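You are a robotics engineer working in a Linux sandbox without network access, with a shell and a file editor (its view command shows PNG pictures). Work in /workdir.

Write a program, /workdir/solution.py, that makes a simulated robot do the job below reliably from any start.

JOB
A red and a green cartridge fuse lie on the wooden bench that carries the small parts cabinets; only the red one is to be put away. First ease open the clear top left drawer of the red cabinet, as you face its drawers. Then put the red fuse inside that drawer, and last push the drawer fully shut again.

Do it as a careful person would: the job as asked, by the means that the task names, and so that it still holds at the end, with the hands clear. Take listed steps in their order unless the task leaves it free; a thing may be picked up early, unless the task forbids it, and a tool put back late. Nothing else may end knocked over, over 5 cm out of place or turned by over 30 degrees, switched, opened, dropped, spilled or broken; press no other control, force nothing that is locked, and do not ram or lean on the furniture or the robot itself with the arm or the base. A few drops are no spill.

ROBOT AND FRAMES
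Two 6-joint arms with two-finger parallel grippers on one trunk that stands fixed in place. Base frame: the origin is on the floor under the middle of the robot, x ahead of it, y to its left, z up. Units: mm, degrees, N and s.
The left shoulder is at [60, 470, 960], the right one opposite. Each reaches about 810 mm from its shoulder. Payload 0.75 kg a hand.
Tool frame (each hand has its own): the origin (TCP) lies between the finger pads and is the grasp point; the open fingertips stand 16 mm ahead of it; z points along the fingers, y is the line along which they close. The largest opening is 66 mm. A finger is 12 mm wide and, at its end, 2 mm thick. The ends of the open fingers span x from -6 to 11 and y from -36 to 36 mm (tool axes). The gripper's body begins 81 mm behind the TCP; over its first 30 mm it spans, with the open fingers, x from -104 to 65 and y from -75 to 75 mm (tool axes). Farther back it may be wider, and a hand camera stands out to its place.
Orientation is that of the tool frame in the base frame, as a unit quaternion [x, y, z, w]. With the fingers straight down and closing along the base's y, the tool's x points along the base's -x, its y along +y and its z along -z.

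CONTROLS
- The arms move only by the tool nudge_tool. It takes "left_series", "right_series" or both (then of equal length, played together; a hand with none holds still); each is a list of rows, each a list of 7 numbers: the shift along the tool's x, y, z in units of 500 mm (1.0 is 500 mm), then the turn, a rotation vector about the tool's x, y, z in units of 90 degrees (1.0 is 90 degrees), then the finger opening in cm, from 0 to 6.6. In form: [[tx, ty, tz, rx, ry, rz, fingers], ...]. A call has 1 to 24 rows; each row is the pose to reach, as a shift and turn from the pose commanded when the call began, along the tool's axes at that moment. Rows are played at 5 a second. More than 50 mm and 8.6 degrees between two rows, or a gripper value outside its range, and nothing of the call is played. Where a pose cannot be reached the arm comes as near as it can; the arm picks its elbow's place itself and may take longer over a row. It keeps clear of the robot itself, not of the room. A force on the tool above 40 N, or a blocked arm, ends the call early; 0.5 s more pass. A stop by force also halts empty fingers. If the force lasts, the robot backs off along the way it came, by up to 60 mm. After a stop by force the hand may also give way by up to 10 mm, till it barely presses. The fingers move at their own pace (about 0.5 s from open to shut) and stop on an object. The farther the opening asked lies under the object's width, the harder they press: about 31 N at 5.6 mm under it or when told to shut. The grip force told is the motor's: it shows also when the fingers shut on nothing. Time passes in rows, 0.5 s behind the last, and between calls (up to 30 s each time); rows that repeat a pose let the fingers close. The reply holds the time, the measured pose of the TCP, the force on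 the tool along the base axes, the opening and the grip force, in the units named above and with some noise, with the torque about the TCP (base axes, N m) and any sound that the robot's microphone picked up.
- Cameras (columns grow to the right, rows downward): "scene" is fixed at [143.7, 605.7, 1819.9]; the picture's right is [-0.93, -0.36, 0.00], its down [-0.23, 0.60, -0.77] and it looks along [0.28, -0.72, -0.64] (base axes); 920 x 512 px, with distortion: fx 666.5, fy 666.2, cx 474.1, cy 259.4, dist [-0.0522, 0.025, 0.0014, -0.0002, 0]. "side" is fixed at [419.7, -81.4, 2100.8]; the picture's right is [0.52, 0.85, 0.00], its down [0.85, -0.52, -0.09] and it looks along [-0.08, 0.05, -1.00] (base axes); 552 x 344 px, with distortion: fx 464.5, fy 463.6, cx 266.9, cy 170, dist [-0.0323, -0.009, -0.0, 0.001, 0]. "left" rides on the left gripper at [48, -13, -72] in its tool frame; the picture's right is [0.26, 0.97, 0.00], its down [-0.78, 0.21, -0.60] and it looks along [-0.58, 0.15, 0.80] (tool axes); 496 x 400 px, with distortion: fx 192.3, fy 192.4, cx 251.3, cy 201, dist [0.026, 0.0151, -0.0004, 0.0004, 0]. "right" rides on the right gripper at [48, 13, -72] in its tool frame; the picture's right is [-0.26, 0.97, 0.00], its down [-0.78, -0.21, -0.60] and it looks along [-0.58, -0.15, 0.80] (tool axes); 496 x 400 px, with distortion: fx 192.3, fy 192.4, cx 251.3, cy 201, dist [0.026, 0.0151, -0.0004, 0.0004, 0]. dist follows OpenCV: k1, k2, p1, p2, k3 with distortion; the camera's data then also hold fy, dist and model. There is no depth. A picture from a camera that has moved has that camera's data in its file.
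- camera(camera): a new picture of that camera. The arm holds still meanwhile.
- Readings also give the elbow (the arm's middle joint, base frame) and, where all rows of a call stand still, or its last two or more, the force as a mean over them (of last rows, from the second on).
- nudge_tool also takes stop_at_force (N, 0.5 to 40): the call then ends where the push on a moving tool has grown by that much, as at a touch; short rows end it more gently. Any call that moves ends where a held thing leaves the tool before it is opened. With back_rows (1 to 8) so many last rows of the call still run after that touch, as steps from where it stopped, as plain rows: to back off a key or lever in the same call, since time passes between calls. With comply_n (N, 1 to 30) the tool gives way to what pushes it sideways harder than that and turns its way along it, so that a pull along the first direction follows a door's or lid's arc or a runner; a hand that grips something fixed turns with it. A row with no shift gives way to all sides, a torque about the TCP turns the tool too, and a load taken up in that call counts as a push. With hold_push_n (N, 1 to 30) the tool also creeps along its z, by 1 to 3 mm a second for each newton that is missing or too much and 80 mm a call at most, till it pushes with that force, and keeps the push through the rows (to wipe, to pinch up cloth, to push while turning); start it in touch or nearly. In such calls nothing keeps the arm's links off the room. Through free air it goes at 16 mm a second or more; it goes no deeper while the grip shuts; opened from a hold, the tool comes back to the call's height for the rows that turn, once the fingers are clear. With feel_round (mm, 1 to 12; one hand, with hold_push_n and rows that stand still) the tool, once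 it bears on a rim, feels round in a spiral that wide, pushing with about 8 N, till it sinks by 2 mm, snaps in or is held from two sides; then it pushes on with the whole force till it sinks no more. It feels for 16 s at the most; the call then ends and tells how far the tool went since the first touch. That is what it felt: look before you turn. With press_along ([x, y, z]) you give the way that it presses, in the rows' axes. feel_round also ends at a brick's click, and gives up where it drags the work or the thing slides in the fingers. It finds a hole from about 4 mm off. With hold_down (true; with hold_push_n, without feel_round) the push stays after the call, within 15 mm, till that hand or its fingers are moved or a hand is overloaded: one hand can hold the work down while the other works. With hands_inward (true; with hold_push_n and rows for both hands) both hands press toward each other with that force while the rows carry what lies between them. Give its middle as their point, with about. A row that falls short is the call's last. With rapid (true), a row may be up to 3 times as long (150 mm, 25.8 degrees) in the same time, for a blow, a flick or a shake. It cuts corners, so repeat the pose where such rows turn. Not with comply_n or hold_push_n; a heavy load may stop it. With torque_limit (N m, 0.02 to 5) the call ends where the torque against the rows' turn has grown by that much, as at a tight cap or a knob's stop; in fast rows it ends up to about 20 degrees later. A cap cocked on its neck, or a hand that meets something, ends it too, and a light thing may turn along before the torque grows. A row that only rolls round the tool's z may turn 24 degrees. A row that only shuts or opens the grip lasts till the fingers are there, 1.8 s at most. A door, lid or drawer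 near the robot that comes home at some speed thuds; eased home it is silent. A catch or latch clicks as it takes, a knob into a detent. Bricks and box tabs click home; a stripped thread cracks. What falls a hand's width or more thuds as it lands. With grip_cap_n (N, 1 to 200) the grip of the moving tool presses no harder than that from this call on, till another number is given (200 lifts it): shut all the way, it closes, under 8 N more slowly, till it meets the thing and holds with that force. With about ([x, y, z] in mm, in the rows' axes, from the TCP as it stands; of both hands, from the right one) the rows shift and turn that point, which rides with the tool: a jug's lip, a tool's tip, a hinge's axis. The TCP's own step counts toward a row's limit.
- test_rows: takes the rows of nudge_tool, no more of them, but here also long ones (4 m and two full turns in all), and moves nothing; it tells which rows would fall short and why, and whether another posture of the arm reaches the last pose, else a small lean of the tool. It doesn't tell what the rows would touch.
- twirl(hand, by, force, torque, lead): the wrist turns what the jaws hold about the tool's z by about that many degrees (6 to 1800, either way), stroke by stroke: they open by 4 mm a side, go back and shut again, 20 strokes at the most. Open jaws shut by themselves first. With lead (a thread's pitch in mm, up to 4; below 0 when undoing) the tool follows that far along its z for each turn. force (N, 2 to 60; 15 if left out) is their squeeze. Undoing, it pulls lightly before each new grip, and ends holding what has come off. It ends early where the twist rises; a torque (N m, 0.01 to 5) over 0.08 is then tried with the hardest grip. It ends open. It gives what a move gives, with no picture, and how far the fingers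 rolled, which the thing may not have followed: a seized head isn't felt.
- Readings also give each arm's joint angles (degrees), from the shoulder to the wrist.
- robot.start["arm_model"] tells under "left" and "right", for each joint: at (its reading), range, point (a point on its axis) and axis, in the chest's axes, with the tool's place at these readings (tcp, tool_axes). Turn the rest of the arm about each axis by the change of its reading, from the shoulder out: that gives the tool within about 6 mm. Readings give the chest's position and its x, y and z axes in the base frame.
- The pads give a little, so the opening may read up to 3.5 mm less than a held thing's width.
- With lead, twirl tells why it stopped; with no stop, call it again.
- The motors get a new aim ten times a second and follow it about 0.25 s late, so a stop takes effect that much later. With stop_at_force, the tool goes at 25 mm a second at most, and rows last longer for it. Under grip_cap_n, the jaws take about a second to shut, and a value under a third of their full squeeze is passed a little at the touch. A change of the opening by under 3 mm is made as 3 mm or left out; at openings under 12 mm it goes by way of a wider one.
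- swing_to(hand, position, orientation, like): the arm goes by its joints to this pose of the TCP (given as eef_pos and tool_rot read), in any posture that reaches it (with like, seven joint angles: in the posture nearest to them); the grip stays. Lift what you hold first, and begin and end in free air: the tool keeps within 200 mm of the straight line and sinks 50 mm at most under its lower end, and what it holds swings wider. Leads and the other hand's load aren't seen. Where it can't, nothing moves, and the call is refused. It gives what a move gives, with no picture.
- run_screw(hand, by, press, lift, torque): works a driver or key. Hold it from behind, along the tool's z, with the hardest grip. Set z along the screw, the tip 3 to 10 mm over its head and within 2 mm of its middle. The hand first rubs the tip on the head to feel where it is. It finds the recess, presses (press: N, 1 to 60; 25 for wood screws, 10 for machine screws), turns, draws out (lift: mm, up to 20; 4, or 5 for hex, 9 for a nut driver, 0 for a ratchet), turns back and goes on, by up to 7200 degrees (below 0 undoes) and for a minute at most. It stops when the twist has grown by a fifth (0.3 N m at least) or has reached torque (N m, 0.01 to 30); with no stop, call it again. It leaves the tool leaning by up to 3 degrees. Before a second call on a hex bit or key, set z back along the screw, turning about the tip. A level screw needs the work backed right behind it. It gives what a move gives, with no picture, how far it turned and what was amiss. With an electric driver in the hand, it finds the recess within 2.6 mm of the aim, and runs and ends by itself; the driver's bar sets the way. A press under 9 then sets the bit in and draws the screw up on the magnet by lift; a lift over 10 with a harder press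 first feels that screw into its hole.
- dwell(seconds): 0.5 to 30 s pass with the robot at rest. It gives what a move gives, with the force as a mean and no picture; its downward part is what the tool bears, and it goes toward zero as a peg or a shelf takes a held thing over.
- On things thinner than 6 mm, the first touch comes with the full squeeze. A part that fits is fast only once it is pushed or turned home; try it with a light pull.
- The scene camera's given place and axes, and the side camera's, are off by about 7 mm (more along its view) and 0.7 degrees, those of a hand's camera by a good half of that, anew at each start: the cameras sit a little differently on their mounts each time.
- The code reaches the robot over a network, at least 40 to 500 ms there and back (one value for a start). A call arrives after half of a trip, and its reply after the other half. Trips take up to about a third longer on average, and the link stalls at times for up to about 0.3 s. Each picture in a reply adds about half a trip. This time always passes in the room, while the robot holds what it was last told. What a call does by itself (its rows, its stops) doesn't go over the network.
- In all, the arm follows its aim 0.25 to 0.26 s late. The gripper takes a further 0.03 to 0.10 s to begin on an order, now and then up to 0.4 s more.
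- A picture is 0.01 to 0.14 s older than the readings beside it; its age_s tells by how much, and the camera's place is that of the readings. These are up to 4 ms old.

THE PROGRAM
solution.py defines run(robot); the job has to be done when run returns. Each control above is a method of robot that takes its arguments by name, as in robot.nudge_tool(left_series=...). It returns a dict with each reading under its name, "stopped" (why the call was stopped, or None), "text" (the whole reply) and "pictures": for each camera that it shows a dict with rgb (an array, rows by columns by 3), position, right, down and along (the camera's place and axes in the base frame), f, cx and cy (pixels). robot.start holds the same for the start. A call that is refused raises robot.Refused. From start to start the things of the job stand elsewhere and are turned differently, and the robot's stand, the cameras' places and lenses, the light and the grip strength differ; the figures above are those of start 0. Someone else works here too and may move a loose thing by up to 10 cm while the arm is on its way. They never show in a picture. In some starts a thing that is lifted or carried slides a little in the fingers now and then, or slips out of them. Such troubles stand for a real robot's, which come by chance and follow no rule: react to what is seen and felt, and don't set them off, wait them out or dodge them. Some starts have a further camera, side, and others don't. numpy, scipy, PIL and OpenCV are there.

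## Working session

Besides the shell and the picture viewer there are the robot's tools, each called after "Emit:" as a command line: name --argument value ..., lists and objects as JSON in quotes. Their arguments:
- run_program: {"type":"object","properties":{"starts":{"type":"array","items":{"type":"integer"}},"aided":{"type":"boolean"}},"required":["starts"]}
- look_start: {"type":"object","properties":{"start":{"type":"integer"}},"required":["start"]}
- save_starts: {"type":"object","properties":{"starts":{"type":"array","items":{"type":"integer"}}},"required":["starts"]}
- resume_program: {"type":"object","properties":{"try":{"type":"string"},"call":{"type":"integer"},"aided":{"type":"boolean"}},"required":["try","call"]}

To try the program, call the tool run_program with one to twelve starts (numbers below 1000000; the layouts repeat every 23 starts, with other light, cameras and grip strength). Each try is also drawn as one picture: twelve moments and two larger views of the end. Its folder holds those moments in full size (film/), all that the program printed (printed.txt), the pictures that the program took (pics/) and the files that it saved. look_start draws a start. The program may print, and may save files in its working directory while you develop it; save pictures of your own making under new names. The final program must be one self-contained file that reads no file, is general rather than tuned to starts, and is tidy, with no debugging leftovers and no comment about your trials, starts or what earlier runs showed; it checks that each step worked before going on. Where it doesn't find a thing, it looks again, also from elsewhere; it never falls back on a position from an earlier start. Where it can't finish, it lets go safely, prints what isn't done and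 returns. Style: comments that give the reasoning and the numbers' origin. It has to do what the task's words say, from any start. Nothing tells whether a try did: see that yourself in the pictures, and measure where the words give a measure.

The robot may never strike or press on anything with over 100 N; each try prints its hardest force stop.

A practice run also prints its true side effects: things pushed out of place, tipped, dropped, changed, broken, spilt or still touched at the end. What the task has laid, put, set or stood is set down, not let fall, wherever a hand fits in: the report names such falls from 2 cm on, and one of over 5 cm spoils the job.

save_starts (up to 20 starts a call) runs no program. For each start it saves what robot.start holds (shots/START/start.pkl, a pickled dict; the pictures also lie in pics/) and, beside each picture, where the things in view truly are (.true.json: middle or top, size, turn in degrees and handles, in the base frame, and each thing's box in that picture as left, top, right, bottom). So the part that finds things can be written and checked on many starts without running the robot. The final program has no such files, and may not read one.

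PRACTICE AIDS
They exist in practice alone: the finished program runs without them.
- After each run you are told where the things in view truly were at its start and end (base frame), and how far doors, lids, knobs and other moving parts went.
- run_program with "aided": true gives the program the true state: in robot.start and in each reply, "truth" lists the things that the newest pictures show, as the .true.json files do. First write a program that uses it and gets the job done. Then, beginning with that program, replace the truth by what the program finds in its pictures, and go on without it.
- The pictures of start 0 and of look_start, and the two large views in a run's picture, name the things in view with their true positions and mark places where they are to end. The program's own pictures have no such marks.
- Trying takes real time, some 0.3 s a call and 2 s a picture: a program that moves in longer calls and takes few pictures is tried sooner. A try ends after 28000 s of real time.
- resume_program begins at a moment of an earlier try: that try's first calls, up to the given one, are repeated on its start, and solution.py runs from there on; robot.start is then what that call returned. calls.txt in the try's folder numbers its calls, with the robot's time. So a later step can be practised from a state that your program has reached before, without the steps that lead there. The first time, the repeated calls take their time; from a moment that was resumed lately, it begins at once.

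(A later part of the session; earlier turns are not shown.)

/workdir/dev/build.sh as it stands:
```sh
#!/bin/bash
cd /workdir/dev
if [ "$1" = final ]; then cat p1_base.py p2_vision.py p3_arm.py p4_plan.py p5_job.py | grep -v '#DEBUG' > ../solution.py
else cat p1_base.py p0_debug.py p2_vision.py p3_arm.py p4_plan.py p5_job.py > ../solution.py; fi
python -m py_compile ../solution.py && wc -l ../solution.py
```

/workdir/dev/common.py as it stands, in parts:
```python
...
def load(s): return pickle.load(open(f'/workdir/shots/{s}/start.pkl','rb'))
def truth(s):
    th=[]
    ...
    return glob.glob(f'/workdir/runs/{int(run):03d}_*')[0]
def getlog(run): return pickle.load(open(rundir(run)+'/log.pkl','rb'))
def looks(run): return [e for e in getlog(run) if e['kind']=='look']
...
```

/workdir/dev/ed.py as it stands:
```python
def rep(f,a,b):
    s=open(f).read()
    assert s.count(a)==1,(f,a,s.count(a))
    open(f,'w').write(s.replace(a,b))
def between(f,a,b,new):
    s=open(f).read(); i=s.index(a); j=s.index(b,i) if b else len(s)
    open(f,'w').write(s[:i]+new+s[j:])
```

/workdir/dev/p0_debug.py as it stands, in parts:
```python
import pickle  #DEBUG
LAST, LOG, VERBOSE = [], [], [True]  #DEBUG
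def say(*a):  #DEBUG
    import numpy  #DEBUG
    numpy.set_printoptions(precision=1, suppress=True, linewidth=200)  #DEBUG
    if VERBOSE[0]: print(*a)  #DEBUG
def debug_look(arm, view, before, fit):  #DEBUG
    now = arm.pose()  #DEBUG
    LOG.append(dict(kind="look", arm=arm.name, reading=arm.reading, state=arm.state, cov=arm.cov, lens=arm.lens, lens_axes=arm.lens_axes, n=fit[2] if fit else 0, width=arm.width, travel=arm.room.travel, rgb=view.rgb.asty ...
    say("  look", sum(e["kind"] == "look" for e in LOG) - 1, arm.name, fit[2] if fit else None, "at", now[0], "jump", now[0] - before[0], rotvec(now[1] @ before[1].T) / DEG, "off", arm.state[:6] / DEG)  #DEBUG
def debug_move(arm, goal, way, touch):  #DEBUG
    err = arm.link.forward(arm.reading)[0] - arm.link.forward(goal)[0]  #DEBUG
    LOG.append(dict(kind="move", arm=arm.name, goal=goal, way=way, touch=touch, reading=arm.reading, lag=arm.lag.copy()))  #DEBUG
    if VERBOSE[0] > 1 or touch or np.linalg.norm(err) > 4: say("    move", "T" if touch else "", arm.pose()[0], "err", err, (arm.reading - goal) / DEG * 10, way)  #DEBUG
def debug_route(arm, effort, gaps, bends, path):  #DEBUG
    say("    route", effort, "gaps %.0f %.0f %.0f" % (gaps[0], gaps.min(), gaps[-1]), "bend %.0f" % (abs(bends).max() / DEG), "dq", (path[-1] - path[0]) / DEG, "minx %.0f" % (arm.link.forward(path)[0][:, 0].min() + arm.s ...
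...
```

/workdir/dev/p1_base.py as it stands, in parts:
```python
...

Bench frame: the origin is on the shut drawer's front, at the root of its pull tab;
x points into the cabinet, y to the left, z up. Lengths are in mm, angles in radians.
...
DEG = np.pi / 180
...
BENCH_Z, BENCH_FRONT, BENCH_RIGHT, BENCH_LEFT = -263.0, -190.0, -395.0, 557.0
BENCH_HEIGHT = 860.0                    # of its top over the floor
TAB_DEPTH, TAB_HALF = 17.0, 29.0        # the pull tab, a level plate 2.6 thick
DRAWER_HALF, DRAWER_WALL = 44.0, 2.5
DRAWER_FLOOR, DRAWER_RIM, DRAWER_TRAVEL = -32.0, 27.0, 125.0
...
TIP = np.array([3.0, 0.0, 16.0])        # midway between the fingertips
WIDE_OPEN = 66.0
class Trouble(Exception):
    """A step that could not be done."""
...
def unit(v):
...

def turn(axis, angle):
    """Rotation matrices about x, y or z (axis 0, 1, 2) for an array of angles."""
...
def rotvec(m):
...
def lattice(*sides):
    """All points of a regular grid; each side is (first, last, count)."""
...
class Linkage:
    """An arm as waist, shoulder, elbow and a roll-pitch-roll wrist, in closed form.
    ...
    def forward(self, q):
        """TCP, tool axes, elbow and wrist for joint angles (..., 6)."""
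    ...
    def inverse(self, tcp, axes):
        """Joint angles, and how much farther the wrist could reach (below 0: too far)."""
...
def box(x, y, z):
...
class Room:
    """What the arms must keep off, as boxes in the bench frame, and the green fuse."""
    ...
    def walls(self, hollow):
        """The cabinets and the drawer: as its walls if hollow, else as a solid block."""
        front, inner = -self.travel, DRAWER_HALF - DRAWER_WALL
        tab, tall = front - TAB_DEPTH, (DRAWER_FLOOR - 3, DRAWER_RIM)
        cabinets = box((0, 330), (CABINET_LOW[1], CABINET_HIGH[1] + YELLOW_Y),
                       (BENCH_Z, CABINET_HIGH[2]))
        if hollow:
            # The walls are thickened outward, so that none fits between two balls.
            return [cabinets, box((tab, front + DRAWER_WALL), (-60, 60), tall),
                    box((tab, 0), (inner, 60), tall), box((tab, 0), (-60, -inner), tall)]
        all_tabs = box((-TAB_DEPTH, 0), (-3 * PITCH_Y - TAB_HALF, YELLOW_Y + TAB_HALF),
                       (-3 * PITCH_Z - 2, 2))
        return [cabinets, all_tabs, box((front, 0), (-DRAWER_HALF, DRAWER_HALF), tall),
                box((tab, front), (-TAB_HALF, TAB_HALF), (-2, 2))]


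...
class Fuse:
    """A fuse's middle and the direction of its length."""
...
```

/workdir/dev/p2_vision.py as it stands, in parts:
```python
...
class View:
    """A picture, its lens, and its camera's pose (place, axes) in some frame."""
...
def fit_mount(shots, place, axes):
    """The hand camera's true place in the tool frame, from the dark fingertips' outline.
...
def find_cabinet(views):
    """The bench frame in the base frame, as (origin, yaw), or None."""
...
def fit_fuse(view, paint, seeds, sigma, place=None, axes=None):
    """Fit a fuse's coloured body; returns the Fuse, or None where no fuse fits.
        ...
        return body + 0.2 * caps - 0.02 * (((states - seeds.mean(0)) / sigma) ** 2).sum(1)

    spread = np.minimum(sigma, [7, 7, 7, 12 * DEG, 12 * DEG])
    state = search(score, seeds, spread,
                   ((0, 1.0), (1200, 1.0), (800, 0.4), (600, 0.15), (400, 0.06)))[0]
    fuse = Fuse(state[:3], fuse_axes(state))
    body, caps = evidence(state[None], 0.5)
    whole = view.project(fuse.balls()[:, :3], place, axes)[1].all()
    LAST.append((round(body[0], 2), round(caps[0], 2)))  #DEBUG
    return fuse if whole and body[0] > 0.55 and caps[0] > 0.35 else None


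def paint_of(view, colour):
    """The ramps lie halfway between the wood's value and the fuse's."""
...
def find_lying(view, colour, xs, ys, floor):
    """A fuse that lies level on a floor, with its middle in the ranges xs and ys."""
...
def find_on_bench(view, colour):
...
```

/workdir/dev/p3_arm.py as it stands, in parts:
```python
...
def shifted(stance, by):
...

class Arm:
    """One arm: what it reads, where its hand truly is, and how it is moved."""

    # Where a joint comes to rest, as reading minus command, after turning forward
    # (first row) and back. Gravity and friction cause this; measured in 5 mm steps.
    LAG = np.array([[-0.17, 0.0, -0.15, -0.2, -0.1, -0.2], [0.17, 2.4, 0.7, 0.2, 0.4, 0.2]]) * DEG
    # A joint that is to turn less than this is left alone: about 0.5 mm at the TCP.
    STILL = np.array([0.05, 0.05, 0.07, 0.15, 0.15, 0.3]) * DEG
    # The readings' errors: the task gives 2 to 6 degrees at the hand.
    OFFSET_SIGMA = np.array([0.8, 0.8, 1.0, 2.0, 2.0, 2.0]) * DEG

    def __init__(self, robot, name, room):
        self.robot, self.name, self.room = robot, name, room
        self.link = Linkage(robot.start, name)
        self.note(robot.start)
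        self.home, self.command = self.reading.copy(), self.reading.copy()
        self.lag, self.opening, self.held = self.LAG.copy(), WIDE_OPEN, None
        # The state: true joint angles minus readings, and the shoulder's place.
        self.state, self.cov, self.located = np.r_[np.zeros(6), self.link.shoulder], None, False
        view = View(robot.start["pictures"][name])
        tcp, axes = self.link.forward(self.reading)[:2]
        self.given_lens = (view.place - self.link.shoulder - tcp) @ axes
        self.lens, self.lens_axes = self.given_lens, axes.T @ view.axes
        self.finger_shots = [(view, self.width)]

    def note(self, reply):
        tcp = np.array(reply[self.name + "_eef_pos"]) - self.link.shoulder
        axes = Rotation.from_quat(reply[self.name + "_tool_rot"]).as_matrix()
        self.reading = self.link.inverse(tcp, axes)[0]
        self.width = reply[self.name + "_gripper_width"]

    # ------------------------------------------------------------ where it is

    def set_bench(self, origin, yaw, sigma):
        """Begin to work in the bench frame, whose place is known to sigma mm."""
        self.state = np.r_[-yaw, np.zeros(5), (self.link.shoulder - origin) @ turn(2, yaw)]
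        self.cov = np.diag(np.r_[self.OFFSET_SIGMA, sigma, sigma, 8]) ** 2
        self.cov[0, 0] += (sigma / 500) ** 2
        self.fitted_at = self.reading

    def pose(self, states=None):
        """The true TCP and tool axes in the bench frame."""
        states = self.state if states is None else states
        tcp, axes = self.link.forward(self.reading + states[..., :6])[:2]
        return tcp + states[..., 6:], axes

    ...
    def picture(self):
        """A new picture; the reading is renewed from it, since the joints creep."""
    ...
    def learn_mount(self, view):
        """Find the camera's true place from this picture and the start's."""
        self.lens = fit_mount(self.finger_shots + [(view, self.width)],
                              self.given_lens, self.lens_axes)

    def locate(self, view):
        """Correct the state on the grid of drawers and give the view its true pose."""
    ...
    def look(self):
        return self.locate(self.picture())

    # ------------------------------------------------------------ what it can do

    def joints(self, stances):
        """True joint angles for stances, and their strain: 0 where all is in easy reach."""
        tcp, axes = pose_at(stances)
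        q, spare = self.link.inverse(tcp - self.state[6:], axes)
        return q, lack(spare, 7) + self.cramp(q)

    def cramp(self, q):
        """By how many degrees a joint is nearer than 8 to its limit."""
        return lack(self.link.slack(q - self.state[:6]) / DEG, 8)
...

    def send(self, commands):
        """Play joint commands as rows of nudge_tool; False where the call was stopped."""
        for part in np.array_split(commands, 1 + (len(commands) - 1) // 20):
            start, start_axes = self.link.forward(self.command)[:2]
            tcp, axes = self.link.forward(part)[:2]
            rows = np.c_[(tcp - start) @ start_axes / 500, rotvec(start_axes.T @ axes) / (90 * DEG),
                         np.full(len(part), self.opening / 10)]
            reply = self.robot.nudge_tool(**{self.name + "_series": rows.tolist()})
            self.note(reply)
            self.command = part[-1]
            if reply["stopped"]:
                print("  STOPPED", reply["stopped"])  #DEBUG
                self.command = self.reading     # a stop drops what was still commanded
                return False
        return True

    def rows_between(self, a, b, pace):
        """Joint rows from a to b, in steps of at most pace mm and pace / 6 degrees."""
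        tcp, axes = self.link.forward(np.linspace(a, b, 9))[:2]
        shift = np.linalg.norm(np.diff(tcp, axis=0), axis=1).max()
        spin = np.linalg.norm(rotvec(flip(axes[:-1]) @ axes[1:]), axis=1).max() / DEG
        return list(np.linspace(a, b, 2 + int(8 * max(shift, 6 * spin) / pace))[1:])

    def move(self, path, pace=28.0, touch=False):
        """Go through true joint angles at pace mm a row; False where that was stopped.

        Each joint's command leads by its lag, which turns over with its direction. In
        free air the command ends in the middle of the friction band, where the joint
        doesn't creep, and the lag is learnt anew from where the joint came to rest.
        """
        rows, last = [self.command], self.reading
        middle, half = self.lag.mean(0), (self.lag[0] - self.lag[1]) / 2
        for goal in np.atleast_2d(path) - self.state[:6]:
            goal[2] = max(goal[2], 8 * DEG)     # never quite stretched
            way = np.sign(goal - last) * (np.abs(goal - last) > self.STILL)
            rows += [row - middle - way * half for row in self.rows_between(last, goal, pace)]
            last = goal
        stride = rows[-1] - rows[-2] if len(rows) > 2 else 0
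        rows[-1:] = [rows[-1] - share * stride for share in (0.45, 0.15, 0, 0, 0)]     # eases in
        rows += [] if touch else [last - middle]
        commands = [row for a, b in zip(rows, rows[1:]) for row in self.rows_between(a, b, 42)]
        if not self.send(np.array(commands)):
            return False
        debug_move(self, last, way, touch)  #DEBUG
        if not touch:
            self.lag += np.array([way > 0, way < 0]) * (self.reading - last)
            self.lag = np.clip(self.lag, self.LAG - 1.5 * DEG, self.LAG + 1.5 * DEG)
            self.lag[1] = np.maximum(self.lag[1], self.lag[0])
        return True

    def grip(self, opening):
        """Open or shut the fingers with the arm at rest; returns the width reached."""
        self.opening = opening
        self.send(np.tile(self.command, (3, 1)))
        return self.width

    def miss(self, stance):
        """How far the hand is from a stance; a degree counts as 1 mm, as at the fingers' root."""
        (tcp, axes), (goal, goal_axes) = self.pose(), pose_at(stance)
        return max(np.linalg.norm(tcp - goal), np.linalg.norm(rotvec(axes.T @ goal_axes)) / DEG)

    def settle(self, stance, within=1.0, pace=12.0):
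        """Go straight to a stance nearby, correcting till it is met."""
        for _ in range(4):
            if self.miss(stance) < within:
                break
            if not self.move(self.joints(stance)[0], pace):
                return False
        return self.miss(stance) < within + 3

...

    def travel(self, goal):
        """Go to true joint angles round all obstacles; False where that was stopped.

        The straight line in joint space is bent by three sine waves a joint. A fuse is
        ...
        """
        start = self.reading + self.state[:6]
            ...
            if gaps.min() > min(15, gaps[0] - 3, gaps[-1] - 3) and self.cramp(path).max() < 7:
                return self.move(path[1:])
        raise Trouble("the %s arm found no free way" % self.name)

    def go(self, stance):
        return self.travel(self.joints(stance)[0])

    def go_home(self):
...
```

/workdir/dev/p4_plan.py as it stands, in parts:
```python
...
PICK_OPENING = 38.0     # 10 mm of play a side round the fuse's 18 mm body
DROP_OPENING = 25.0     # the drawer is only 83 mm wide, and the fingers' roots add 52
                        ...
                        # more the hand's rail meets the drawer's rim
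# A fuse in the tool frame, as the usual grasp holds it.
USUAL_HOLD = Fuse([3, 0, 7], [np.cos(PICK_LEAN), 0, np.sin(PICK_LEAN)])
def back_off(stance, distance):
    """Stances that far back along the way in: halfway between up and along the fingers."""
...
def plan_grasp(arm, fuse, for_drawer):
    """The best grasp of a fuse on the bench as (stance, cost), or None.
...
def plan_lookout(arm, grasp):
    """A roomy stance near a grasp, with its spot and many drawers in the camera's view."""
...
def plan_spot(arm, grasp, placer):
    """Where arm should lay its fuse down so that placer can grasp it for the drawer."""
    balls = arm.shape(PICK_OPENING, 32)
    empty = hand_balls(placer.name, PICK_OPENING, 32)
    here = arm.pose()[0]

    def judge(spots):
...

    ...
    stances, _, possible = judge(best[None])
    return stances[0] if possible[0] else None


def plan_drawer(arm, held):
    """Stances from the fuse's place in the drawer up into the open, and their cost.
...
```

```bash
cd /workdir/dev; cp -r /workdir/dev /workdir/dev_v1; python - <<'E'
from ed import *
f='p3_arm.py'
between(f,'class Arm:','    def note(self, reply):','''class Arm:
    """One arm: what it reads, where its hand truly is, and how it is moved."""

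    # A joint that is to turn less than this is left alone: about 0.5 mm at the TCP.
    STILL = np.array([0.05, 0.05, 0.07, 0.15, 0.15, 0.3]) * DEG
    # The readings' errors: the task gives 2 to 6 degrees at the hand, but only some
    # millimetres at its tips, so most of it must lie in the wrist.
    OFFSET_SIGMA = np.array([0.6, 0.6, 0.8, 2.8, 2.0, 2.8]) * DEG

    def __init__(self, robot, name, room):
        self.robot, self.name, self.room = robot, name, room
        self.link = Linkage(robot.start, name)
        self.note(robot.start)
        self.home = self.reading
        # Where the joints were last sent, the command that takes them there, and the
        # small shift of the TCP that makes up for what the model of their lag misses.
        self.aim = self.command = self.commanded_pose = None
        self.trim = np.zeros(3)
        self.opening, self.held = WIDE_OPEN, None
        # The state: true joint angles minus readings, and the shoulder's place.
        self.state, self.cov = np.r_[np.zeros(6), self.link.shoulder], None
        self.fitted_at, self.located = self.reading, False
        view = View(robot.start["pictures"][name])
        tcp, axes = self.link.forward(self.reading)[:2]
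        self.given_lens = (view.place - self.link.shoulder - tcp) @ axes
        self.lens, self.lens_axes = self.given_lens, axes.T @ view.axes
        self.first_shot = view, self.width

''')
between(f,'    def set_bench(','    def pose(self','''    def set_bench(self, origin, yaw):
        """Work in the bench frame, which the fixed cameras give to 18 mm and 1.5 degrees."""
        x, y, z = (self.link.shoulder - origin) @ turn(2, yaw)
        self.state = np.r_[-yaw, np.zeros(5), x, y, z]
        swing = np.r_[-1, np.zeros(5), y, -x, 0] * 1.5 * DEG
        self.cov = np.diag(np.r_[self.OFFSET_SIGMA, 18, 18, 8]) ** 2 + np.outer(swing, swing)
        self.fitted_at = self.reading

''')
rep(f,'''        self.lens = fit_mount(self.finger_shots + [(view, self.width)],
                              self.given_lens, self.lens_axes)''','''        shots = [self.first_shot, (view, self.width)]
        self.lens = fit_mount(shots, self.given_lens, self.lens_axes)''')
between(f,'    def send(self, commands):','    def rows_between(','''    def lag(self, q):
        """Each joint's sag under gravity, and half the band in which friction holds it.

        Both grow with the load. The numbers are fitted to commands and readings in free
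        air, and leave about 1 mm of error at the TCP where plain commands leave 30.
        """
        _, axes, elbow, wrist = self.link.forward(q)
        lever = (self.link.upper * np.cos(q[1]) + 0.4 * self.link.fore * np.cos(q[1] + q[2])) / 1000
        twist = np.cross(axes[:, 2], unit(wrist - elbow))[2]
        sag = np.array([0, 0.32 + 3.94 * lever, 0.41, 0.37 * twist, 0, 0])
        half = np.array([0.12, 0.53 + 2.45 * lever, 0.43, 0.15, 0.12, 0.14])
        return sag * DEG, half * DEG

    def sync(self):
        """Command the pose that the arm has: rows count from the commanded pose, which
        isn't told, and is unknown at the start and after a stop."""
        self.aim, self.trim = self.reading, np.zeros(3)
        self.command = self.aim - self.lag(self.aim)[0]
        self.commanded_pose = tcp, axes = self.link.forward(self.command)[:2]
        try:
            self.note(self.robot.swing_to(
                hand=self.name, position=(tcp + self.link.shoulder).tolist(),
                orientation=Rotation.from_matrix(axes).as_quat().tolist(), like=self.angles))
        except self.robot.Refused:
            print("  SYNC REFUSED")  #DEBUG
            self.command = self.reading
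            self.commanded_pose = self.link.forward(self.reading)[:2]

    def send(self, commands):
        """Play joint commands as rows of nudge_tool; False where a call was stopped."""
        for part in np.array_split(commands, 1 + (len(commands) - 1) // 24):
            start, start_axes = self.commanded_pose
            tcp, axes = self.link.forward(part)[:2]
            tcp += self.trim
            rows = np.c_[(tcp - start) @ start_axes / 500, rotvec(start_axes.T @ axes) / (90 * DEG),
                         np.full(len(part), self.opening / 10)]
            reply = self.robot.nudge_tool(**{self.name + "_series": rows.tolist()})
            self.note(reply)
            self.command, self.commanded_pose = part[-1], (tcp[-1], axes[-1])
            if self.width < 10:     # the fuse's body reads 15 mm or more
                if self.held is not None: print("  LOST at", self.pose()[0].round())  #DEBUG
                self.held = None
            if reply["stopped"]:
                print("  STOPPED", reply["stopped"], self.pose()[0].round())  #DEBUG
                say("  STOPPED", reply["text"])  #DEBUG
                self.sync()
                return False
        return True

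''')
between(f,'    def move(self, path','    def miss(self','''    def move(self, path, pace=28.0, touch=False):
        """Go through true joint angles at pace mm a row; False where a force stopped that.

        Each joint's command leads by its lag, which turns over with its direction. It
        ends in the middle of the friction band, where the joint doesn't creep. What is
        missed in free air, that is without touch, goes into the trim.
        """
        if self.command is None:
            self.sync()
        path, loaded, rows = np.atleast_2d(path), self.held is not None, [self.command]
        for goal in path - self.state[:6]:
            goal[2] = max(goal[2], 8 * DEG)     # never quite stretched
            way = np.sign(goal - self.aim) * (np.abs(goal - self.aim) > self.STILL)
            for row in self.rows_between(self.aim, goal, pace):
                sag, half = self.lag(row)
                rows.append(row - sag + way * half)
            self.aim = np.where(way == 0, self.aim, goal)
        stride = rows[-1] - rows[-2] if len(rows) > 2 else 0
        rows[-1:] = [rows[-1] - share * stride for share in (0.45, 0.15, 0, 0, 0)]     # eases in
        rows.append(self.aim - sag)
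        commands = [row for a, b in zip(rows, rows[1:]) for row in self.rows_between(a, b, 40)]
        if self.send(np.array(commands)):
            missed = self.link.forward(self.aim)[0] - self.link.forward(self.reading)[0]
            debug_move(self, way, touch, missed)  #DEBUG
            if not touch:
                self.trim = np.clip(self.trim + 0.35 * missed, -5, 5)
            return True
        if loaded and self.held is None:    # the fuse slipped out; the way is still good
            nearest = np.abs(path - self.state[:6] - self.reading).max(1).argmin()
            return self.move(path[nearest:], pace, touch)
        return False

    def follow(self, stances, pace, touch=False):
        return self.move(self.joints(np.array(stances))[0], pace, touch)

    def grip(self, opening):
        """Open or shut the fingers with the arm at rest; returns the width reached."""
        self.opening = opening
        if opening > 0:
            self.held = None
        for _ in range(2):      # a stop by force also halts the fingers
            if self.send(np.tile(self.command, (3, 1))):
                break
        return self.width

''')
between(f,'    def settle(self','    def travel(self','''    def settle(self, stance, within, pace=12.0):
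        """Go straight to a stance nearby, correcting till it is met."""
        for _ in range(4):
            if self.miss(stance) < within:
                break
            if not self.follow(stance, pace):
                return False
        return self.miss(stance) < within + 2.5

    def feel(self, stance, direction, reach):
        """Step on from a stance until something holds the hand back; returns whether it did.

        Friction hides forces under 15 N from the readings. But the arm gives by 1 mm for
        2 to 4 N, so falling 3 mm behind, thrice its usual error, tells of a light touch.
        """
        for distance in np.arange(0, reach, 2.5):
            goal = shifted(stance, distance * np.array(direction))
            if not self.follow(goal, 6, touch=True) or (goal[:3] - self.pose()[0]) @ direction > 3:
                return True
        return False

''')
rep(f,'''        self.width = reply[self.name + "_gripper_width"]''','''        self.angles = list(reply[self.name + "_joint angles"])
        self.width = reply[self.name + "_gripper_width"]''')
rep(f,'''    def travel(self, goal):
        """Go to true joint angles round all obstacles; False where that was stopped.
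''','''    def route(self, goal):
        """A path to true joint angles round all obstacles.
''')
rep(f,'''                return self.move(path[1:])
        raise Trouble("the %s arm found no free way" % self.name)

    def go(self, stance):
        return self.travel(self.joints(stance)[0])
''','''                return path[1:]
        raise Trouble("the %s arm found no free way" % self.name)

    def travel(self, goal):
        """After a stop the hand first checks where it is, and then tries a new route."""
        for _ in range(3):
            if self.move(self.route(goal)):
                return
            self.look()
        raise Trouble("something blocks the %s arm" % self.name)

    def go(self, stance):
        self.travel(self.joints(stance)[0])
''')
f='p0_debug.py'
between(f,'def say(','def debug_look','''def say(*a):  #DEBUG
    import numpy  #DEBUG
    numpy.set_printoptions(precision=1, suppress=True, linewidth=200, legacy="1.25")  #DEBUG
    if VERBOSE[0] == "file":  #DEBUG
        with open("debug.txt", "a") as f: print(*a, file=f)  #DEBUG
    elif VERBOSE[0]: print(*a)  #DEBUG
''')
between(f,'def debug_move','def debug_route','''def debug_move(arm, way, touch, missed):  #DEBUG
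    LOG.append(dict(kind="move", arm=arm.name, goal=arm.aim, way=way, touch=touch, reading=arm.reading, trim=arm.trim.copy(), missed=missed, held=arm.held is not None))  #DEBUG
    if touch or np.linalg.norm(missed) > 3: say("    move", "T" if touch else "", arm.pose()[0], "err", -missed, "trim", arm.trim, way[:3])  #DEBUG
''')
E
python -c "import numpy; print(numpy.__version__)"
```

```text
2.3.5
```

```bash
cd /workdir/dev; cat > p5_job.py <<'E'
# ---------------------------------------------------------------- the job

TAB_OPENING = 30.0      # the tips clear the tab by 13 mm and stay within the drawer's front
TAB_PLAY = 2.5          # between the fingertips and the drawer's front, when pinching
LOOK_OPENING = 20.0     # nearly shut fingers hide the least of the picture
PULL = DRAWER_TRAVEL - 4        # the fuse needs all the room, but the stop is not to be hit


def survey_stance(x, y, z):
    """The hand leans forward so that its camera sees the bench and the drawers above it."""
    return np.array([x, y, z, np.pi, -20 * DEG, 0])


class Job:
    def __init__(self, robot):
        self.robot, self.room = robot, Room()
        self.arms = [Arm(robot, name, self.room) for name in ("right", "left")]
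        self.fixed = [name for name in ("side", "scene") if name in robot.start["pictures"]]
        self.awake = []         # the arms that have found their true pose
        self.placer = None      # the arm that works at the drawer
        self.fuse = None        # the red fuse on the bench, as last seen
        self.grasp = None       # the stance in which it was last picked up
        self.laid = False       # whether it was let go inside the drawer
        self.left_to_do = ["open the drawer", "put the red fuse into it", "shut it"]

    def do(self):
        self.find_bench()
        self.choose_placer()
        for task in (self.open_drawer, self.stow_fuse, self.shut_drawer):
            say("==", task.__name__)  #DEBUG
            task()
            self.left_to_do.pop(0)

    def clear_away(self):
        """Lay down what a hand still holds, and bring the arms back to where they began."""
        for arm in self.awake:
            try:
                if arm.held is not None:
                    self.put_on_bench(arm)
                arm.go_home()
            except (Trouble, self.robot.Refused) as why:
                print("The %s arm is not parked: %s." % (arm.name, why))

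    # ------------------------------------------------------------ finding things

    def find_bench(self):
        """Find the red cabinet, roughly in all pictures and then on its grid of drawers."""
        views = [View(self.robot.start["pictures"][name]) for name in self.fixed]
        for aside in (200, 380):
            for arm in self.arms:
                # This pose reaches less far ahead than the hand does at the start.
                arm.opening = LOOK_OPENING
                arm.follow(survey_stance(280, arm.side * aside, 1230), 28)
                view = arm.picture()
                arm.learn_mount(view)
                found = find_cabinet(views + [view])
                say("cabinet", found, "lens", arm.lens - arm.given_lens)  #DEBUG
                if found is not None:
                    arm.set_bench(*found)
                    arm.locate(view)
                    if arm.located:
                        self.awake.append(arm)
                        self.other(arm).set_bench(*self.bench())
                        self.note_fuses(view)
                        return
                    arm.set_bench(np.zeros(3), 0)       # back to the base frame
                arm.move(arm.home)
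        raise Trouble("the red cabinet was not found")

    def bench(self):
        """The bench frame's origin and yaw in the base frame, by the arm that knows best."""
        arm = min(self.awake, key=lambda arm: arm.cov[0, 0])
        yaw = -arm.state[0]
        say("origin", arm.link.shoulder - turn(2, yaw) @ arm.state[6:], round(yaw / DEG, 1))  #DEBUG
        return arm.link.shoulder - turn(2, yaw) @ arm.state[6:], yaw

    def other(self, arm):
        return self.arms[arm is self.arms[0]]

    def use(self, arm):
        """Clear the other arm away; an arm's first task is to find its own true pose."""
        self.other(arm).go_home()
        if arm not in self.awake:
            arm.set_bench(*self.bench())
            self.awake.append(arm)
            arm.opening = LOOK_OPENING
            arm.go(survey_stance(-260, arm.state[7] - arm.side * 270, 105))
            arm.learn_mount(arm.picture())
            self.note_green(arm.fix())

    def note_green(self, view):
        self.room.green = find_on_bench(view, "green") or self.room.green

    def note_fuses(self, view):
        self.note_green(view)
        self.fuse = find_on_bench(view, "red")
        say("  fuse", self.fuse and (self.fuse.middle, round(self.fuse.yaw / DEG)), LAST[-1:], "green", self.room.green and self.room.green.middle)  #DEBUG

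    def seek_fuse(self):
        """Find the red fuse on the bench, from the fixed cameras or else from the hands."""
        origin, yaw = self.bench()
        for name in self.fixed:
            view = View(self.robot.camera(camera=name)["pictures"][name])
            view.place = (view.place - origin) @ turn(2, yaw)
            view.axes = turn(2, -yaw) @ view.axes
            self.note_fuses(view)
            if self.fuse:
                return True
        for arm in (self.placer, self.other(self.placer)):
            self.use(arm)
            for inward in (450, 300, 150, 0):
                y = arm.state[7] - arm.side * inward
                if BENCH_RIGHT < y < BENCH_LEFT:
                    arm.opening = LOOK_OPENING
                    arm.go(survey_stance(-270, y, -20))
                    self.note_fuses(arm.look())
                    if self.fuse:
                        return True
        return False

    def choose_placer(self):
        """The arm that fits into the open drawer best also opens and shuts it."""
        self.room.travel = PULL
        plans = [plan_drawer(arm, USUAL_HOLD) for arm in self.arms]
        self.room.travel = 0.0
        if not any(plans):
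            raise Trouble("neither arm reaches into the drawer")
        self.placer = self.arms[np.argmin([plan[1] if plan else np.inf for plan in plans])]

    # ------------------------------------------------------------ the drawer

    def tab_line(self, *outs):
        """Level stances whose fingertips stand so far before the shut drawer's front.

        One finger is over the tab and one under it. The camera is on the left, where it
        sees most of the red cabinet, unless that cramps the wrist.
        """
        def line(roll, outs):
            return np.array([[DRAWER_FRONT - TIP[2] - out, 0, 0, 0, 90 * DEG, roll] for out in outs])

        roll = min((-90 * DEG, 90 * DEG),
                   key=lambda roll: self.placer.joints(line(roll, (0, 90, 180)))[1].sum())
        return line(roll, outs)

    def tips_out(self):
        return DRAWER_FRONT - TIP[2] - self.placer.pose()[0][0]

    def slide_to(self, out, pace):
        """Move along the drawer's runners; returns how far out the tips have got."""
        now = self.tips_out()
        outs = np.linspace(now, out, 2 + int(abs(out - now) / 20))[1:]
        self.placer.follow(self.tab_line(*outs), pace, touch=True)
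        return self.tips_out()

    def come_to_tab(self):
        """Bring the open fingers squarely in front of the tab."""
        arm = self.placer
        self.use(arm)
        far, near = self.tab_line(self.room.travel + 60, self.room.travel + 28)
        arm.opening = TAB_OPENING
        for _ in range(3):
            arm.go(far)
            arm.fix()
            if arm.settle(near, 2.5):
                arm.look()
                if arm.settle(near, 2.0):
                    return
        raise Trouble("the hand can't be brought to the drawer's tab")

    def open_drawer(self):
        """Pinch the tab and pull, at 35 mm a second and over the last 12 mm at 15."""
        arm = self.placer
        for _ in range(4):
            self.come_to_tab()
            self.slide_to(TAB_PLAY, 7)
            # The tab reads 2.6 mm between the fingers, and nothing reads 0.
            start, travel, pinched = self.tips_out(), 0.0, 1.2 < arm.grip(0) < 6
            if pinched:
                self.slide_to(start + PULL - 12, 7)
                travel = self.slide_to(start + PULL, 3) - start
                pinched = arm.width > 1.2
            say("  travel", start, travel, arm.width)  #DEBUG
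            self.room.travel = np.clip(travel, 0, DRAWER_TRAVEL)
            arm.grip(TAB_OPENING)
            self.slide_to(travel + 45, 12)
            if pinched and travel > PULL - 6:
                return
            if travel > 0:
                self.shut_drawer()      # the tab got away; only a shut drawer's place is sure
        raise Trouble("the drawer could not be pulled open")

    def shut_drawer(self):
        """Push the front with both fingertips, at last in small steps, till it stalls."""
        arm = self.placer
        for _ in range(3):
            self.come_to_tab()
            self.slide_to(min(20, self.tips_out()), 7)
            arm.look()
            stalled = arm.feel(self.tab_line(2)[0], [1, 0, 0], 22)
            arm.look()
            gap = self.tips_out()
            say("  gap", gap, stalled)  #DEBUG
            self.room.travel = max(gap, 0)
            self.slide_to(self.room.travel + 50, 10)
            if stalled and gap < 4:     # the camera tells the hand's place to about 1.5 mm
                return
        raise Trouble("the drawer stops %.0f mm short of shut" % self.room.travel)

    # ------------------------------------------------------------ the fuse

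    def stow_fuse(self):
        """Bring the fuse into the drawer, by way of a better spot on the bench if need be."""
        self.fuse = None
        for _ in range(12):
            if self.fuse is None and not self.seek_fuse():
                if self.laid:
                    print("The fuse was let go in the drawer, but could not be seen there.")
                    return
                raise Trouble("the red fuse was not found")
            arm, grasp, for_drawer = self.choose_grasp()
            say("= pick", arm.name, for_drawer, grasp[:3], grasp[3:] / DEG)  #DEBUG
            self.use(arm)
            if not self.pick(arm, grasp, for_drawer):
                continue
            if for_drawer and self.put_in_drawer(arm):
                return
            if arm.held is not None:
                self.put_on_bench(arm)
        raise Trouble("the red fuse could not be brought into the drawer")

    def choose_grasp(self):
        """The arm and grasp for the fuse as it lies, and whether that suits the drawer."""
        plan = plan_grasp(self.placer, self.fuse, True)
        if plan:
            return self.placer, plan[0], True
        options = [(plan_grasp(arm, self.fuse, False), arm) for arm in self.arms]
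        options = [(plan[1], arm, plan[0]) for plan, arm in options if plan]
        if not options:
            raise Trouble("the red fuse lies where no hand can take it")
        _, arm, grasp = min(options, key=lambda option: option[0])
        return arm, grasp, False

    def pick(self, arm, grasp, for_drawer):
        """Take the fuse off the bench; False where it has to be sought or planned for anew."""
        arm.opening = PICK_OPENING
        arm.go(plan_lookout(arm, grasp))
        # Someone may move the fuse, so it is looked at until the hand is right over it.
        for _ in range(5):
            self.note_fuses(arm.look())
            plan = self.fuse and plan_grasp(arm, self.fuse, for_drawer)
            if not plan:
                return False
            grasp = plan[0]
            say("  grasp", grasp[:3], grasp[3:] / DEG, round(plan[1]))  #DEBUG
            if arm.miss(back_off(grasp, HOVER)) < 12:
                break
            arm.go(back_off(grasp, HOVER))
        else:
            return False
        self.fuse, self.grasp, self.laid = None, grasp, False
        self.land(arm, grasp)
        # The body reads 16 mm between the fingers, and the caps 19.
        if 12 < arm.grip(0) < 26:
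            heading = np.array([np.cos(grasp[3]), np.sin(grasp[3]), 0])
            arm.held = Fuse(USUAL_HOLD.middle, heading @ arm.pose()[1])
        else:
            arm.grip(PICK_OPENING)
        say("  gripped", arm.width, arm.pose()[0] - grasp[:3])  #DEBUG
        return self.rise(arm, grasp)

    def land(self, arm, stance):
        """Come down from the hover until the fingertips, or the fuse, touch the bench."""
        arm.follow(back_off(stance, 26), 8)
        arm.follow([back_off(stance, 12), back_off(stance, 3)], 6, touch=True)
        arm.feel(stance, [0, 0, -1], 18)

    def rise(self, arm, stance):
        """Leave the bench and look for the fuse; returns whether it is in the hand."""
        arm.follow([back_off(stance, 20), back_off(stance, 56)], 12)
        view = arm.look()
        if not self.check_hold(arm, view):
            self.note_fuses(view)
        return arm.held is not None

    def check_hold(self, arm, view):
        """Whether the fuse is still in the hand; notes how it sits there now."""
        if arm.held is not None:
            seen = find_held(view, arm.held, arm.lens, arm.lens_axes)
            say("  hold", arm.width, seen and (seen.middle, seen.axis * 57), LAST[-1:])  #DEBUG
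            arm.held = seen or arm.held
        return arm.held is not None

    def put_on_bench(self, arm):
        """Lay the held fuse down where the placer can grasp it for the drawer."""
        stance = plan_spot(arm, self.grasp, self.placer)
        say("= relay to", stance[:3], stance[3:] / DEG)  #DEBUG
        arm.go(plan_lookout(arm, stance))
        view = arm.look()
        self.note_green(view)
        if self.check_hold(arm, view):
            # The look may have shown the green fuse, or that the red one has slid.
            stance = plan_spot(arm, self.grasp, self.placer)
            arm.go(back_off(stance, HOVER))
        if arm.held is not None:
            self.land(arm, stance)
            arm.grip(PICK_OPENING)
            self.rise(arm, stance)

    def put_in_drawer(self, arm):
        """Lay the held fuse into the drawer; returns whether it is seen lying there."""
        plan = plan_drawer(arm, arm.held)
        if plan is None:
            return False
        arm.go(plan[0][-1])
        for _ in range(3):
            if not self.check_hold(arm, arm.fix()):
                break
            plan = plan_drawer(arm, arm.held)
            if plan is None:
                return False
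            self.lower(arm, plan[0])
        return arm.held is None and self.look_into_drawer(arm, plan[0][-1])

    def lower(self, arm, way):
        """Go down a way into the drawer, let go if its end is reached, and come up again."""
        arm.settle(way[-1], 2.5)
        # With the fuse at the rim there is still room to correct; below it there is none.
        arm.follow(way[-2:1:-1], 8, touch=True)
        planned = arm.held
        if self.check_hold(arm, arm.look()) and np.linalg.norm(arm.held.middle - planned.middle) < 6:
            arm.settle(way[2], 1.5, 8)
            arm.follow(way[1::-1], 5, touch=True)
            say("  down", arm.pose()[0] - way[0][:3])  #DEBUG
            if arm.held is not None and arm.miss(way[0]) < 10:
                arm.grip(DROP_OPENING)
                self.laid = True
        arm.follow(way[way[:, 2] > min(arm.pose()[0][2], way[-2, 2])], 7, touch=True)

    def look_into_drawer(self, arm, above):
        """Whether the fuse lies in the drawer; the fingers hide a part from each place."""
        arm.opening = DROP_OPENING
        for shift in ((0, 0, 0), (-35, 0, 10), (-20, 30, 25), (-20, -30, 25)):
            if any(shift):
                arm.go(shifted(above, shift))
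            lying = find_lying(arm.look(), "red", (-self.room.travel, 0), (-35, 35), DRAWER_FLOOR)
            say("  in drawer", lying and (lying.middle, round(lying.yaw / DEG)), LAST[-1:])  #DEBUG
            if lying:
                return True
        return False


def run(robot):
    VERBOSE[0] = "file"  #DEBUG
    job = Job(robot)
    try:
        job.do()
    except (Trouble, robot.Refused) as why:
        print("Stopped: %s. Not done: %s." % (why, ", ".join(job.left_to_do)))
    job.clear_away()
    pickle.dump(LOG, open("log.pkl", "wb"))  #DEBUG
E
python - <<'E'
from ed import *
f='p3_arm.py'
rep(f,'''        self.note(robot.start)
''','''        self.side = np.sign(self.link.shoulder[1])
        self.note(robot.start)
''')
rep(f,'''        return self.locate(self.picture())
''','''        return self.locate(self.picture())

    def fix(self):
        """Look till the true pose is known; from farther back more drawers are in view."""
        for _ in range(4):
            view = self.look()
            if self.located:
                return view
            tcp, axes = self.pose()
            self.move(self.link.inverse(tcp + [-20, 0, 10] - self.state[6:], axes)[0], 12)
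        raise Trouble("the %s hand can't make out the drawers" % self.name)
''')
f='p1_base.py'
rep(f,'''TAB_DEPTH, TAB_HALF = 17.0, 29.0        # the pull tab, a level plate 2.6 thick
''','''DRAWER_FRONT = -3.0                     # a shut drawer stands proud of the frame
TAB_DEPTH, TAB_HALF = 17.0, 29.0        # its pull tab, a level plate 2.6 thick
''')
rep(f,"Bench frame: the origin is on the shut drawer's front, at the root of its pull tab;","Bench frame: the origin is in the cabinet's front face, behind the drawer's pull tab;")
rep(f,"box((front, 0), (-DRAWER_HALF, DRAWER_HALF), tall),","\n                box((front + DRAWER_FRONT, 0), (-DRAWER_HALF, DRAWER_HALF), tall),")
rep(f,"all_tabs, \n","all_tabs,\n")
f='p2_vision.py'
open(f,'a').write('''def find_held(view, expected, lens, lens_axes):
    """The red fuse in the tool frame; it may have slid or swung between the fingers."""
    x, y, z = expected.axis * np.sign(expected.axis[0])
    seeds = lattice((-20, 20, 11), (0, 0, 1), (-12, 12, 7), (0, 0, 1), (-0.45, 0.45, 7))
    seeds += [*expected.middle, np.arctan2(y, x), np.arcsin(z)]
    sigma = np.array([15, 2, 10, 8 * DEG, 15 * DEG])
    return fit_fuse(view, paint_of(view, "red"), seeds, sigma, lens, lens_axes)


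''')
f='p4_plan.py'
rep(f,'''# A fuse in the tool frame''','''HOVER = 42.0            # this far back from a grasp the tips clear any fuse by 15 mm
# A fuse in the tool frame''')
rep(f,'''    """Where arm should lay its fuse down so that placer can grasp it for the drawer."""''','''    """Where arm should lay its fuse down so that placer can grasp it for the drawer.

    The hand leans as it did in the grasp, so that the fuse is level. Failing any other
    spot, it goes back to where it was taken from.
    """''')
rep(f,"    return stances[0] if possible[0] else None","    return stances[0] if possible[0] else grasp")
E
tail -c 900 p2_vision.py | head -20; cat t3.py; ./build.sh
```

```text
w.place, spots)[0]]
    if len(spots) < 5:
        return None
    seeds = np.array([[*spot, yaw, 0] for spot in spots[::1 + len(spots) // 500]
                      for yaw in np.arange(8) * np.pi / 8])
    return fit_fuse(view, paint, seeds, np.array([1e4, 1e4, 6, 1e4, 0.5 * DEG]))


def find_on_bench(view, colour):
    return find_lying(view, colour, (BENCH_FRONT - 20, -10), (BENCH_RIGHT, BENCH_LEFT), BENCH_Z)


def find_held(view, expected, lens, lens_axes):
    """The red fuse in the tool frame; it may have slid or swung between the fingers."""
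    x, y, z = expected.axis * np.sign(expected.axis[0])
    seeds = lattice((-20, 20, 11), (0, 0, 1), (-12, 12, 7), (0, 0, 1), (-0.45, 0.45, 7))
    seeds += [*expected.middle, np.arctan2(y, x), np.arcsin(z)]
    sigma = np.array([15, 2, 10, 8 * DEG, 15 * DEG])
    return fit_fuse(view, paint_of(view, "red"), seeds, sigma, lens, lens_axes)

exec(open('common.py').read())
np.set_printoptions(precision=0)
for s in range(40):
    st=load(s); O,f=truth(s); out=[]; t0=time.time()
    g=[t for c in ('left','side','scene') for t in json.load(open(f'/workdir/shots/{s}/pics/000_{c}.true.json'))['things'] if 'fuse' in t['name'] and t['name']!='cartridge fuse']
    for c in ('scene','side','left','right'):
        v=View(st['pictures'][c]); v.place=v.place-O
        for col,tr in (('red',f),('green',g[0] if g else None)):
            LAST.clear(); r=find_on_bench(v,col)
            if r is None: out.append('%s-%s'%(c[:2]+col[0],'%.2f'%LAST[0] if LAST else '')); continue
            out.append('%s %.2f %s %d'%(c[:2]+col[0],LAST[0],r.middle+O-tr['centre'] if tr else '?',(r.yaw/DEG-tr['yaw']+90)%180-90 if tr else 0))
    print(s,' | '.join(out),'%.1f'%(time.time()-t0))
print(repr(st['pictures']['right']['position'].tolist()),st['pictures']['right']['right'].tolist())
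1456 ../solution.py
```

```bash
cd /workdir/dev; python - <<'E'
from ed import *
rep('p5_job.py','''        for _ in range(3):
            if not self.check_hold(arm, arm.fix()):
                break
''','''        for _ in range(3):
            if arm.held is None or not self.check_hold(arm, arm.fix()):
                break
''')
rep('p2_vision.py',"LAST.append((round(body[0], 2), round(caps[0], 2)))  #DEBUG","LAST.append((round(float(body[0]), 2), round(float(caps[0]), 2), bool(whole))); FITS.append(fuse)  #DEBUG")
rep('p0_debug.py',"LAST, LOG, VERBOSE = [], [], [True]","LAST, FITS, LOG, VERBOSE = [], [], [], [True]")
E
cat > t3.py <<'E'
exec(open('common.py').read())
np.set_printoptions(precision=0)
good={};bad={};none={}
for s in range(40):
    st=load(s); O,f=truth(s)
    for c in ('scene','side','left','right'):
        v=View(st['pictures'][c]); v.place=v.place-O
        for col in ('red','green'):
            LAST.clear(); r=find_on_bench(v,col)
            if not LAST: none.setdefault((c,col),[]).append(s); continue
            d=np.linalg.norm((FITS[-1].middle+O-f['centre'])[:2])
            (good if (d<45)==(col=='red') else bad).setdefault((c,col),[]).append((*LAST[-1],s,int(d)))
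for k in good: print(k,len(good[k]),'lowest body',[(g[0],g[1],g[3]) for g in sorted(good[k])[:6]],'lowest caps',[(g[0],g[1],g[3]) for g in sorted(good[k],key=lambda g:g[1])[:6]])
print('bad',bad); print({k:len(v) for k,v in none.items()})
E
python t3.py
```

```text
('scene', 'red') 40 lowest body [(0.45, 0.32, 13), (0.64, 0.23, 19), (0.72, 0.7, 23), (0.77, 0.56, 5), (0.8, 0.5, 33), (0.81, 0.62, 16)] lowest caps [(0.82, 0.19, 31), (0.64, 0.23, 19), (0.45, 0.32, 13), (0.92, 0.35, 3), (0.92, 0.38, 24), (0.94, 0.42, 6)]
('side', 'red') 40 lowest body [(0.71, 0.4, 8), (0.76, 0.09, 4), (0.77, 0.3, 39), (0.77, 0.44, 29), (0.78, 0.27, 33), (0.79, 0.17, 2)] lowest caps [(0.85, 0.09, 3), (0.76, 0.09, 4), (0.88, 0.11, 32), (0.79, 0.17, 2), (0.86, 0.21, 23), (0.86, 0.22, 26)]
('side', 'green') 40 lowest body [(0.68, 0.67, 37), (0.77, 0.65, 26), (0.79, 0.32, 29), (0.83, 0.67, 22), (0.84, 0.73, 9), (0.85, 0.75, 14)] lowest caps [(0.98, 0.2, 2), (0.79, 0.32, 29), (0.94, 0.38, 16), (0.94, 0.44, 1), (0.97, 0.44, 25), (0.89, 0.51, 3)]
('left', 'green') 35 lowest body [(0.49, 0.44, 16), (0.5, 0.22, 29), (0.5, 0.49, 39), (0.5, 0.5, 17), (0.57, 0.0, 6), (0.57, 0.42, 24)] lowest caps [(0.57, 0.0, 6), (0.99, 0.18, 3), (0.96, 0.19, 26), (0.5, 0.22, 29), (0.96, 0.33, 19), (0.97, 0.35, 31)]
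('scene', 'green') 34 lowest body [(0.49, 0.0, 8), (0.49, 0.38, 30), (0.5, 0.18, 24), (0.68, 0.74, 36), (0.76, 0.73, 32), (0.79, 0.69, 19)] lowest caps [(0.49, 0.0, 8), (0.5, 0.18, 24), (0.99, 0.37, 37), (0.49, 0.38, 30), (0.99, 0.4, 35), (1.0, 0.45, 33)]
('left', 'red') 14 lowest body [(0.4, 0.44, 1), (0.5, 0.5, 7), (0.5, 0.5, 30), (0.77, 0.48, 22), (0.89, 0.39, 8), (0.89, 0.4, 3)] lowest caps [(0.97, 0.31, 31), (0.89, 0.39, 8), (0.89, 0.4, 3), (0.4, 0.44, 1), (0.77, 0.48, 22), (0.5, 0.5, 7)]
('right', 'red') 4 lowest body [(0.37, 0.28, 29), (0.49, 0.35, 17), (0.5, 0.21, 6), (0.82, 0.83, 21)] lowest caps [(0.5, 0.21, 6), (0.37, 0.28, 29), (0.49, 0.35, 17), (0.82, 0.83, 21)]
('right', 'green') 1 lowest body [(0.24, 0.0, 18)] lowest caps [(0.24, 0.0, 18)]
bad {('right', 'red'): [(0.67, 0.0, True, 0, 375), (0.34, 0.0, True, 7, 264), (0.47, 0.0, True, 10, 182), (0.38, 0.0, False, 13, 263), (0.57, 0.0, True, 18, 461), (0.54, 0.0, True, 20, 357), (0.65, 0.0, True, 22, 455), (0.62, 0.0, True, 23, 383), (0.6, 0.0, True, 30, 486), (0.5, 0.0, True, 33, 206), (0.43, 0.0, True, 35, 178), (0.58, 0.0, True, 36, 532)], ('left', 'red'): [(0.94, 0.49, False, 5, 47), (0.52, 0.44, True, 12, 66), (0.5, 0.0, False, 25, 146), (0.5, 0.43, False, 28, 54), (0.86, 0.0, True, 32, 152), (0.71, 0.52, True, 35, 77)]}
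{('scene', 'green'): 6, ('left', 'red'): 20, ('right', 'green'): 39, ('left', 'green'): 5, ('right', 'red'): 24}
```

```bash
cd /workdir/dev; python - <<'E'
from ed import *
rep('p2_vision.py',"    return fuse if whole and body[0] > 0.55 and caps[0] > 0.35 else None","    # A half hidden fuse scores 0.5, and a bar of the red cabinet has no brass at its ends.\n    return fuse if whole and body[0] > 0.55 and caps[0] > 0.15 else None")
E
./build.sh
cat > sum.py <<'E'
exec(open('common.py').read())
import os,re
np.set_printoptions(precision=1)
for d in sorted(glob.glob('/workdir/runs/%03d_*'%int(sys.argv[1]))):
    L=pickle.load(open(d+'/log.pkl','rb')) if os.path.exists(d+'/log.pkl') else []
    M=np.array([e['missed'] for e in L if e['kind']=='move' and not e['touch']])
    t=open(d+'/debug.txt').read()
    print('#',os.path.basename(d),'err rms',np.sqrt((M**2).mean(0)) if len(M) else None,'max',abs(M).max(0) if len(M) else None,'grid',[e['n'] for e in L if e['kind']=='look'])
    keep=[l.strip() for l in t.splitlines() if re.match(r'\s*(= pick|= relay|travel|gap|down|gripped|in drawer|hold \S+ None|fuse None|STOPPED)',l)]
    print('   ',' | '.join(re.sub(r'\s+',' ',re.sub(r'(\.\d)\d+',r'\1',k.replace('array','').split(' green')[0]))[:70] for k in keep))
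E
```

```text
1457 ../solution.py
```

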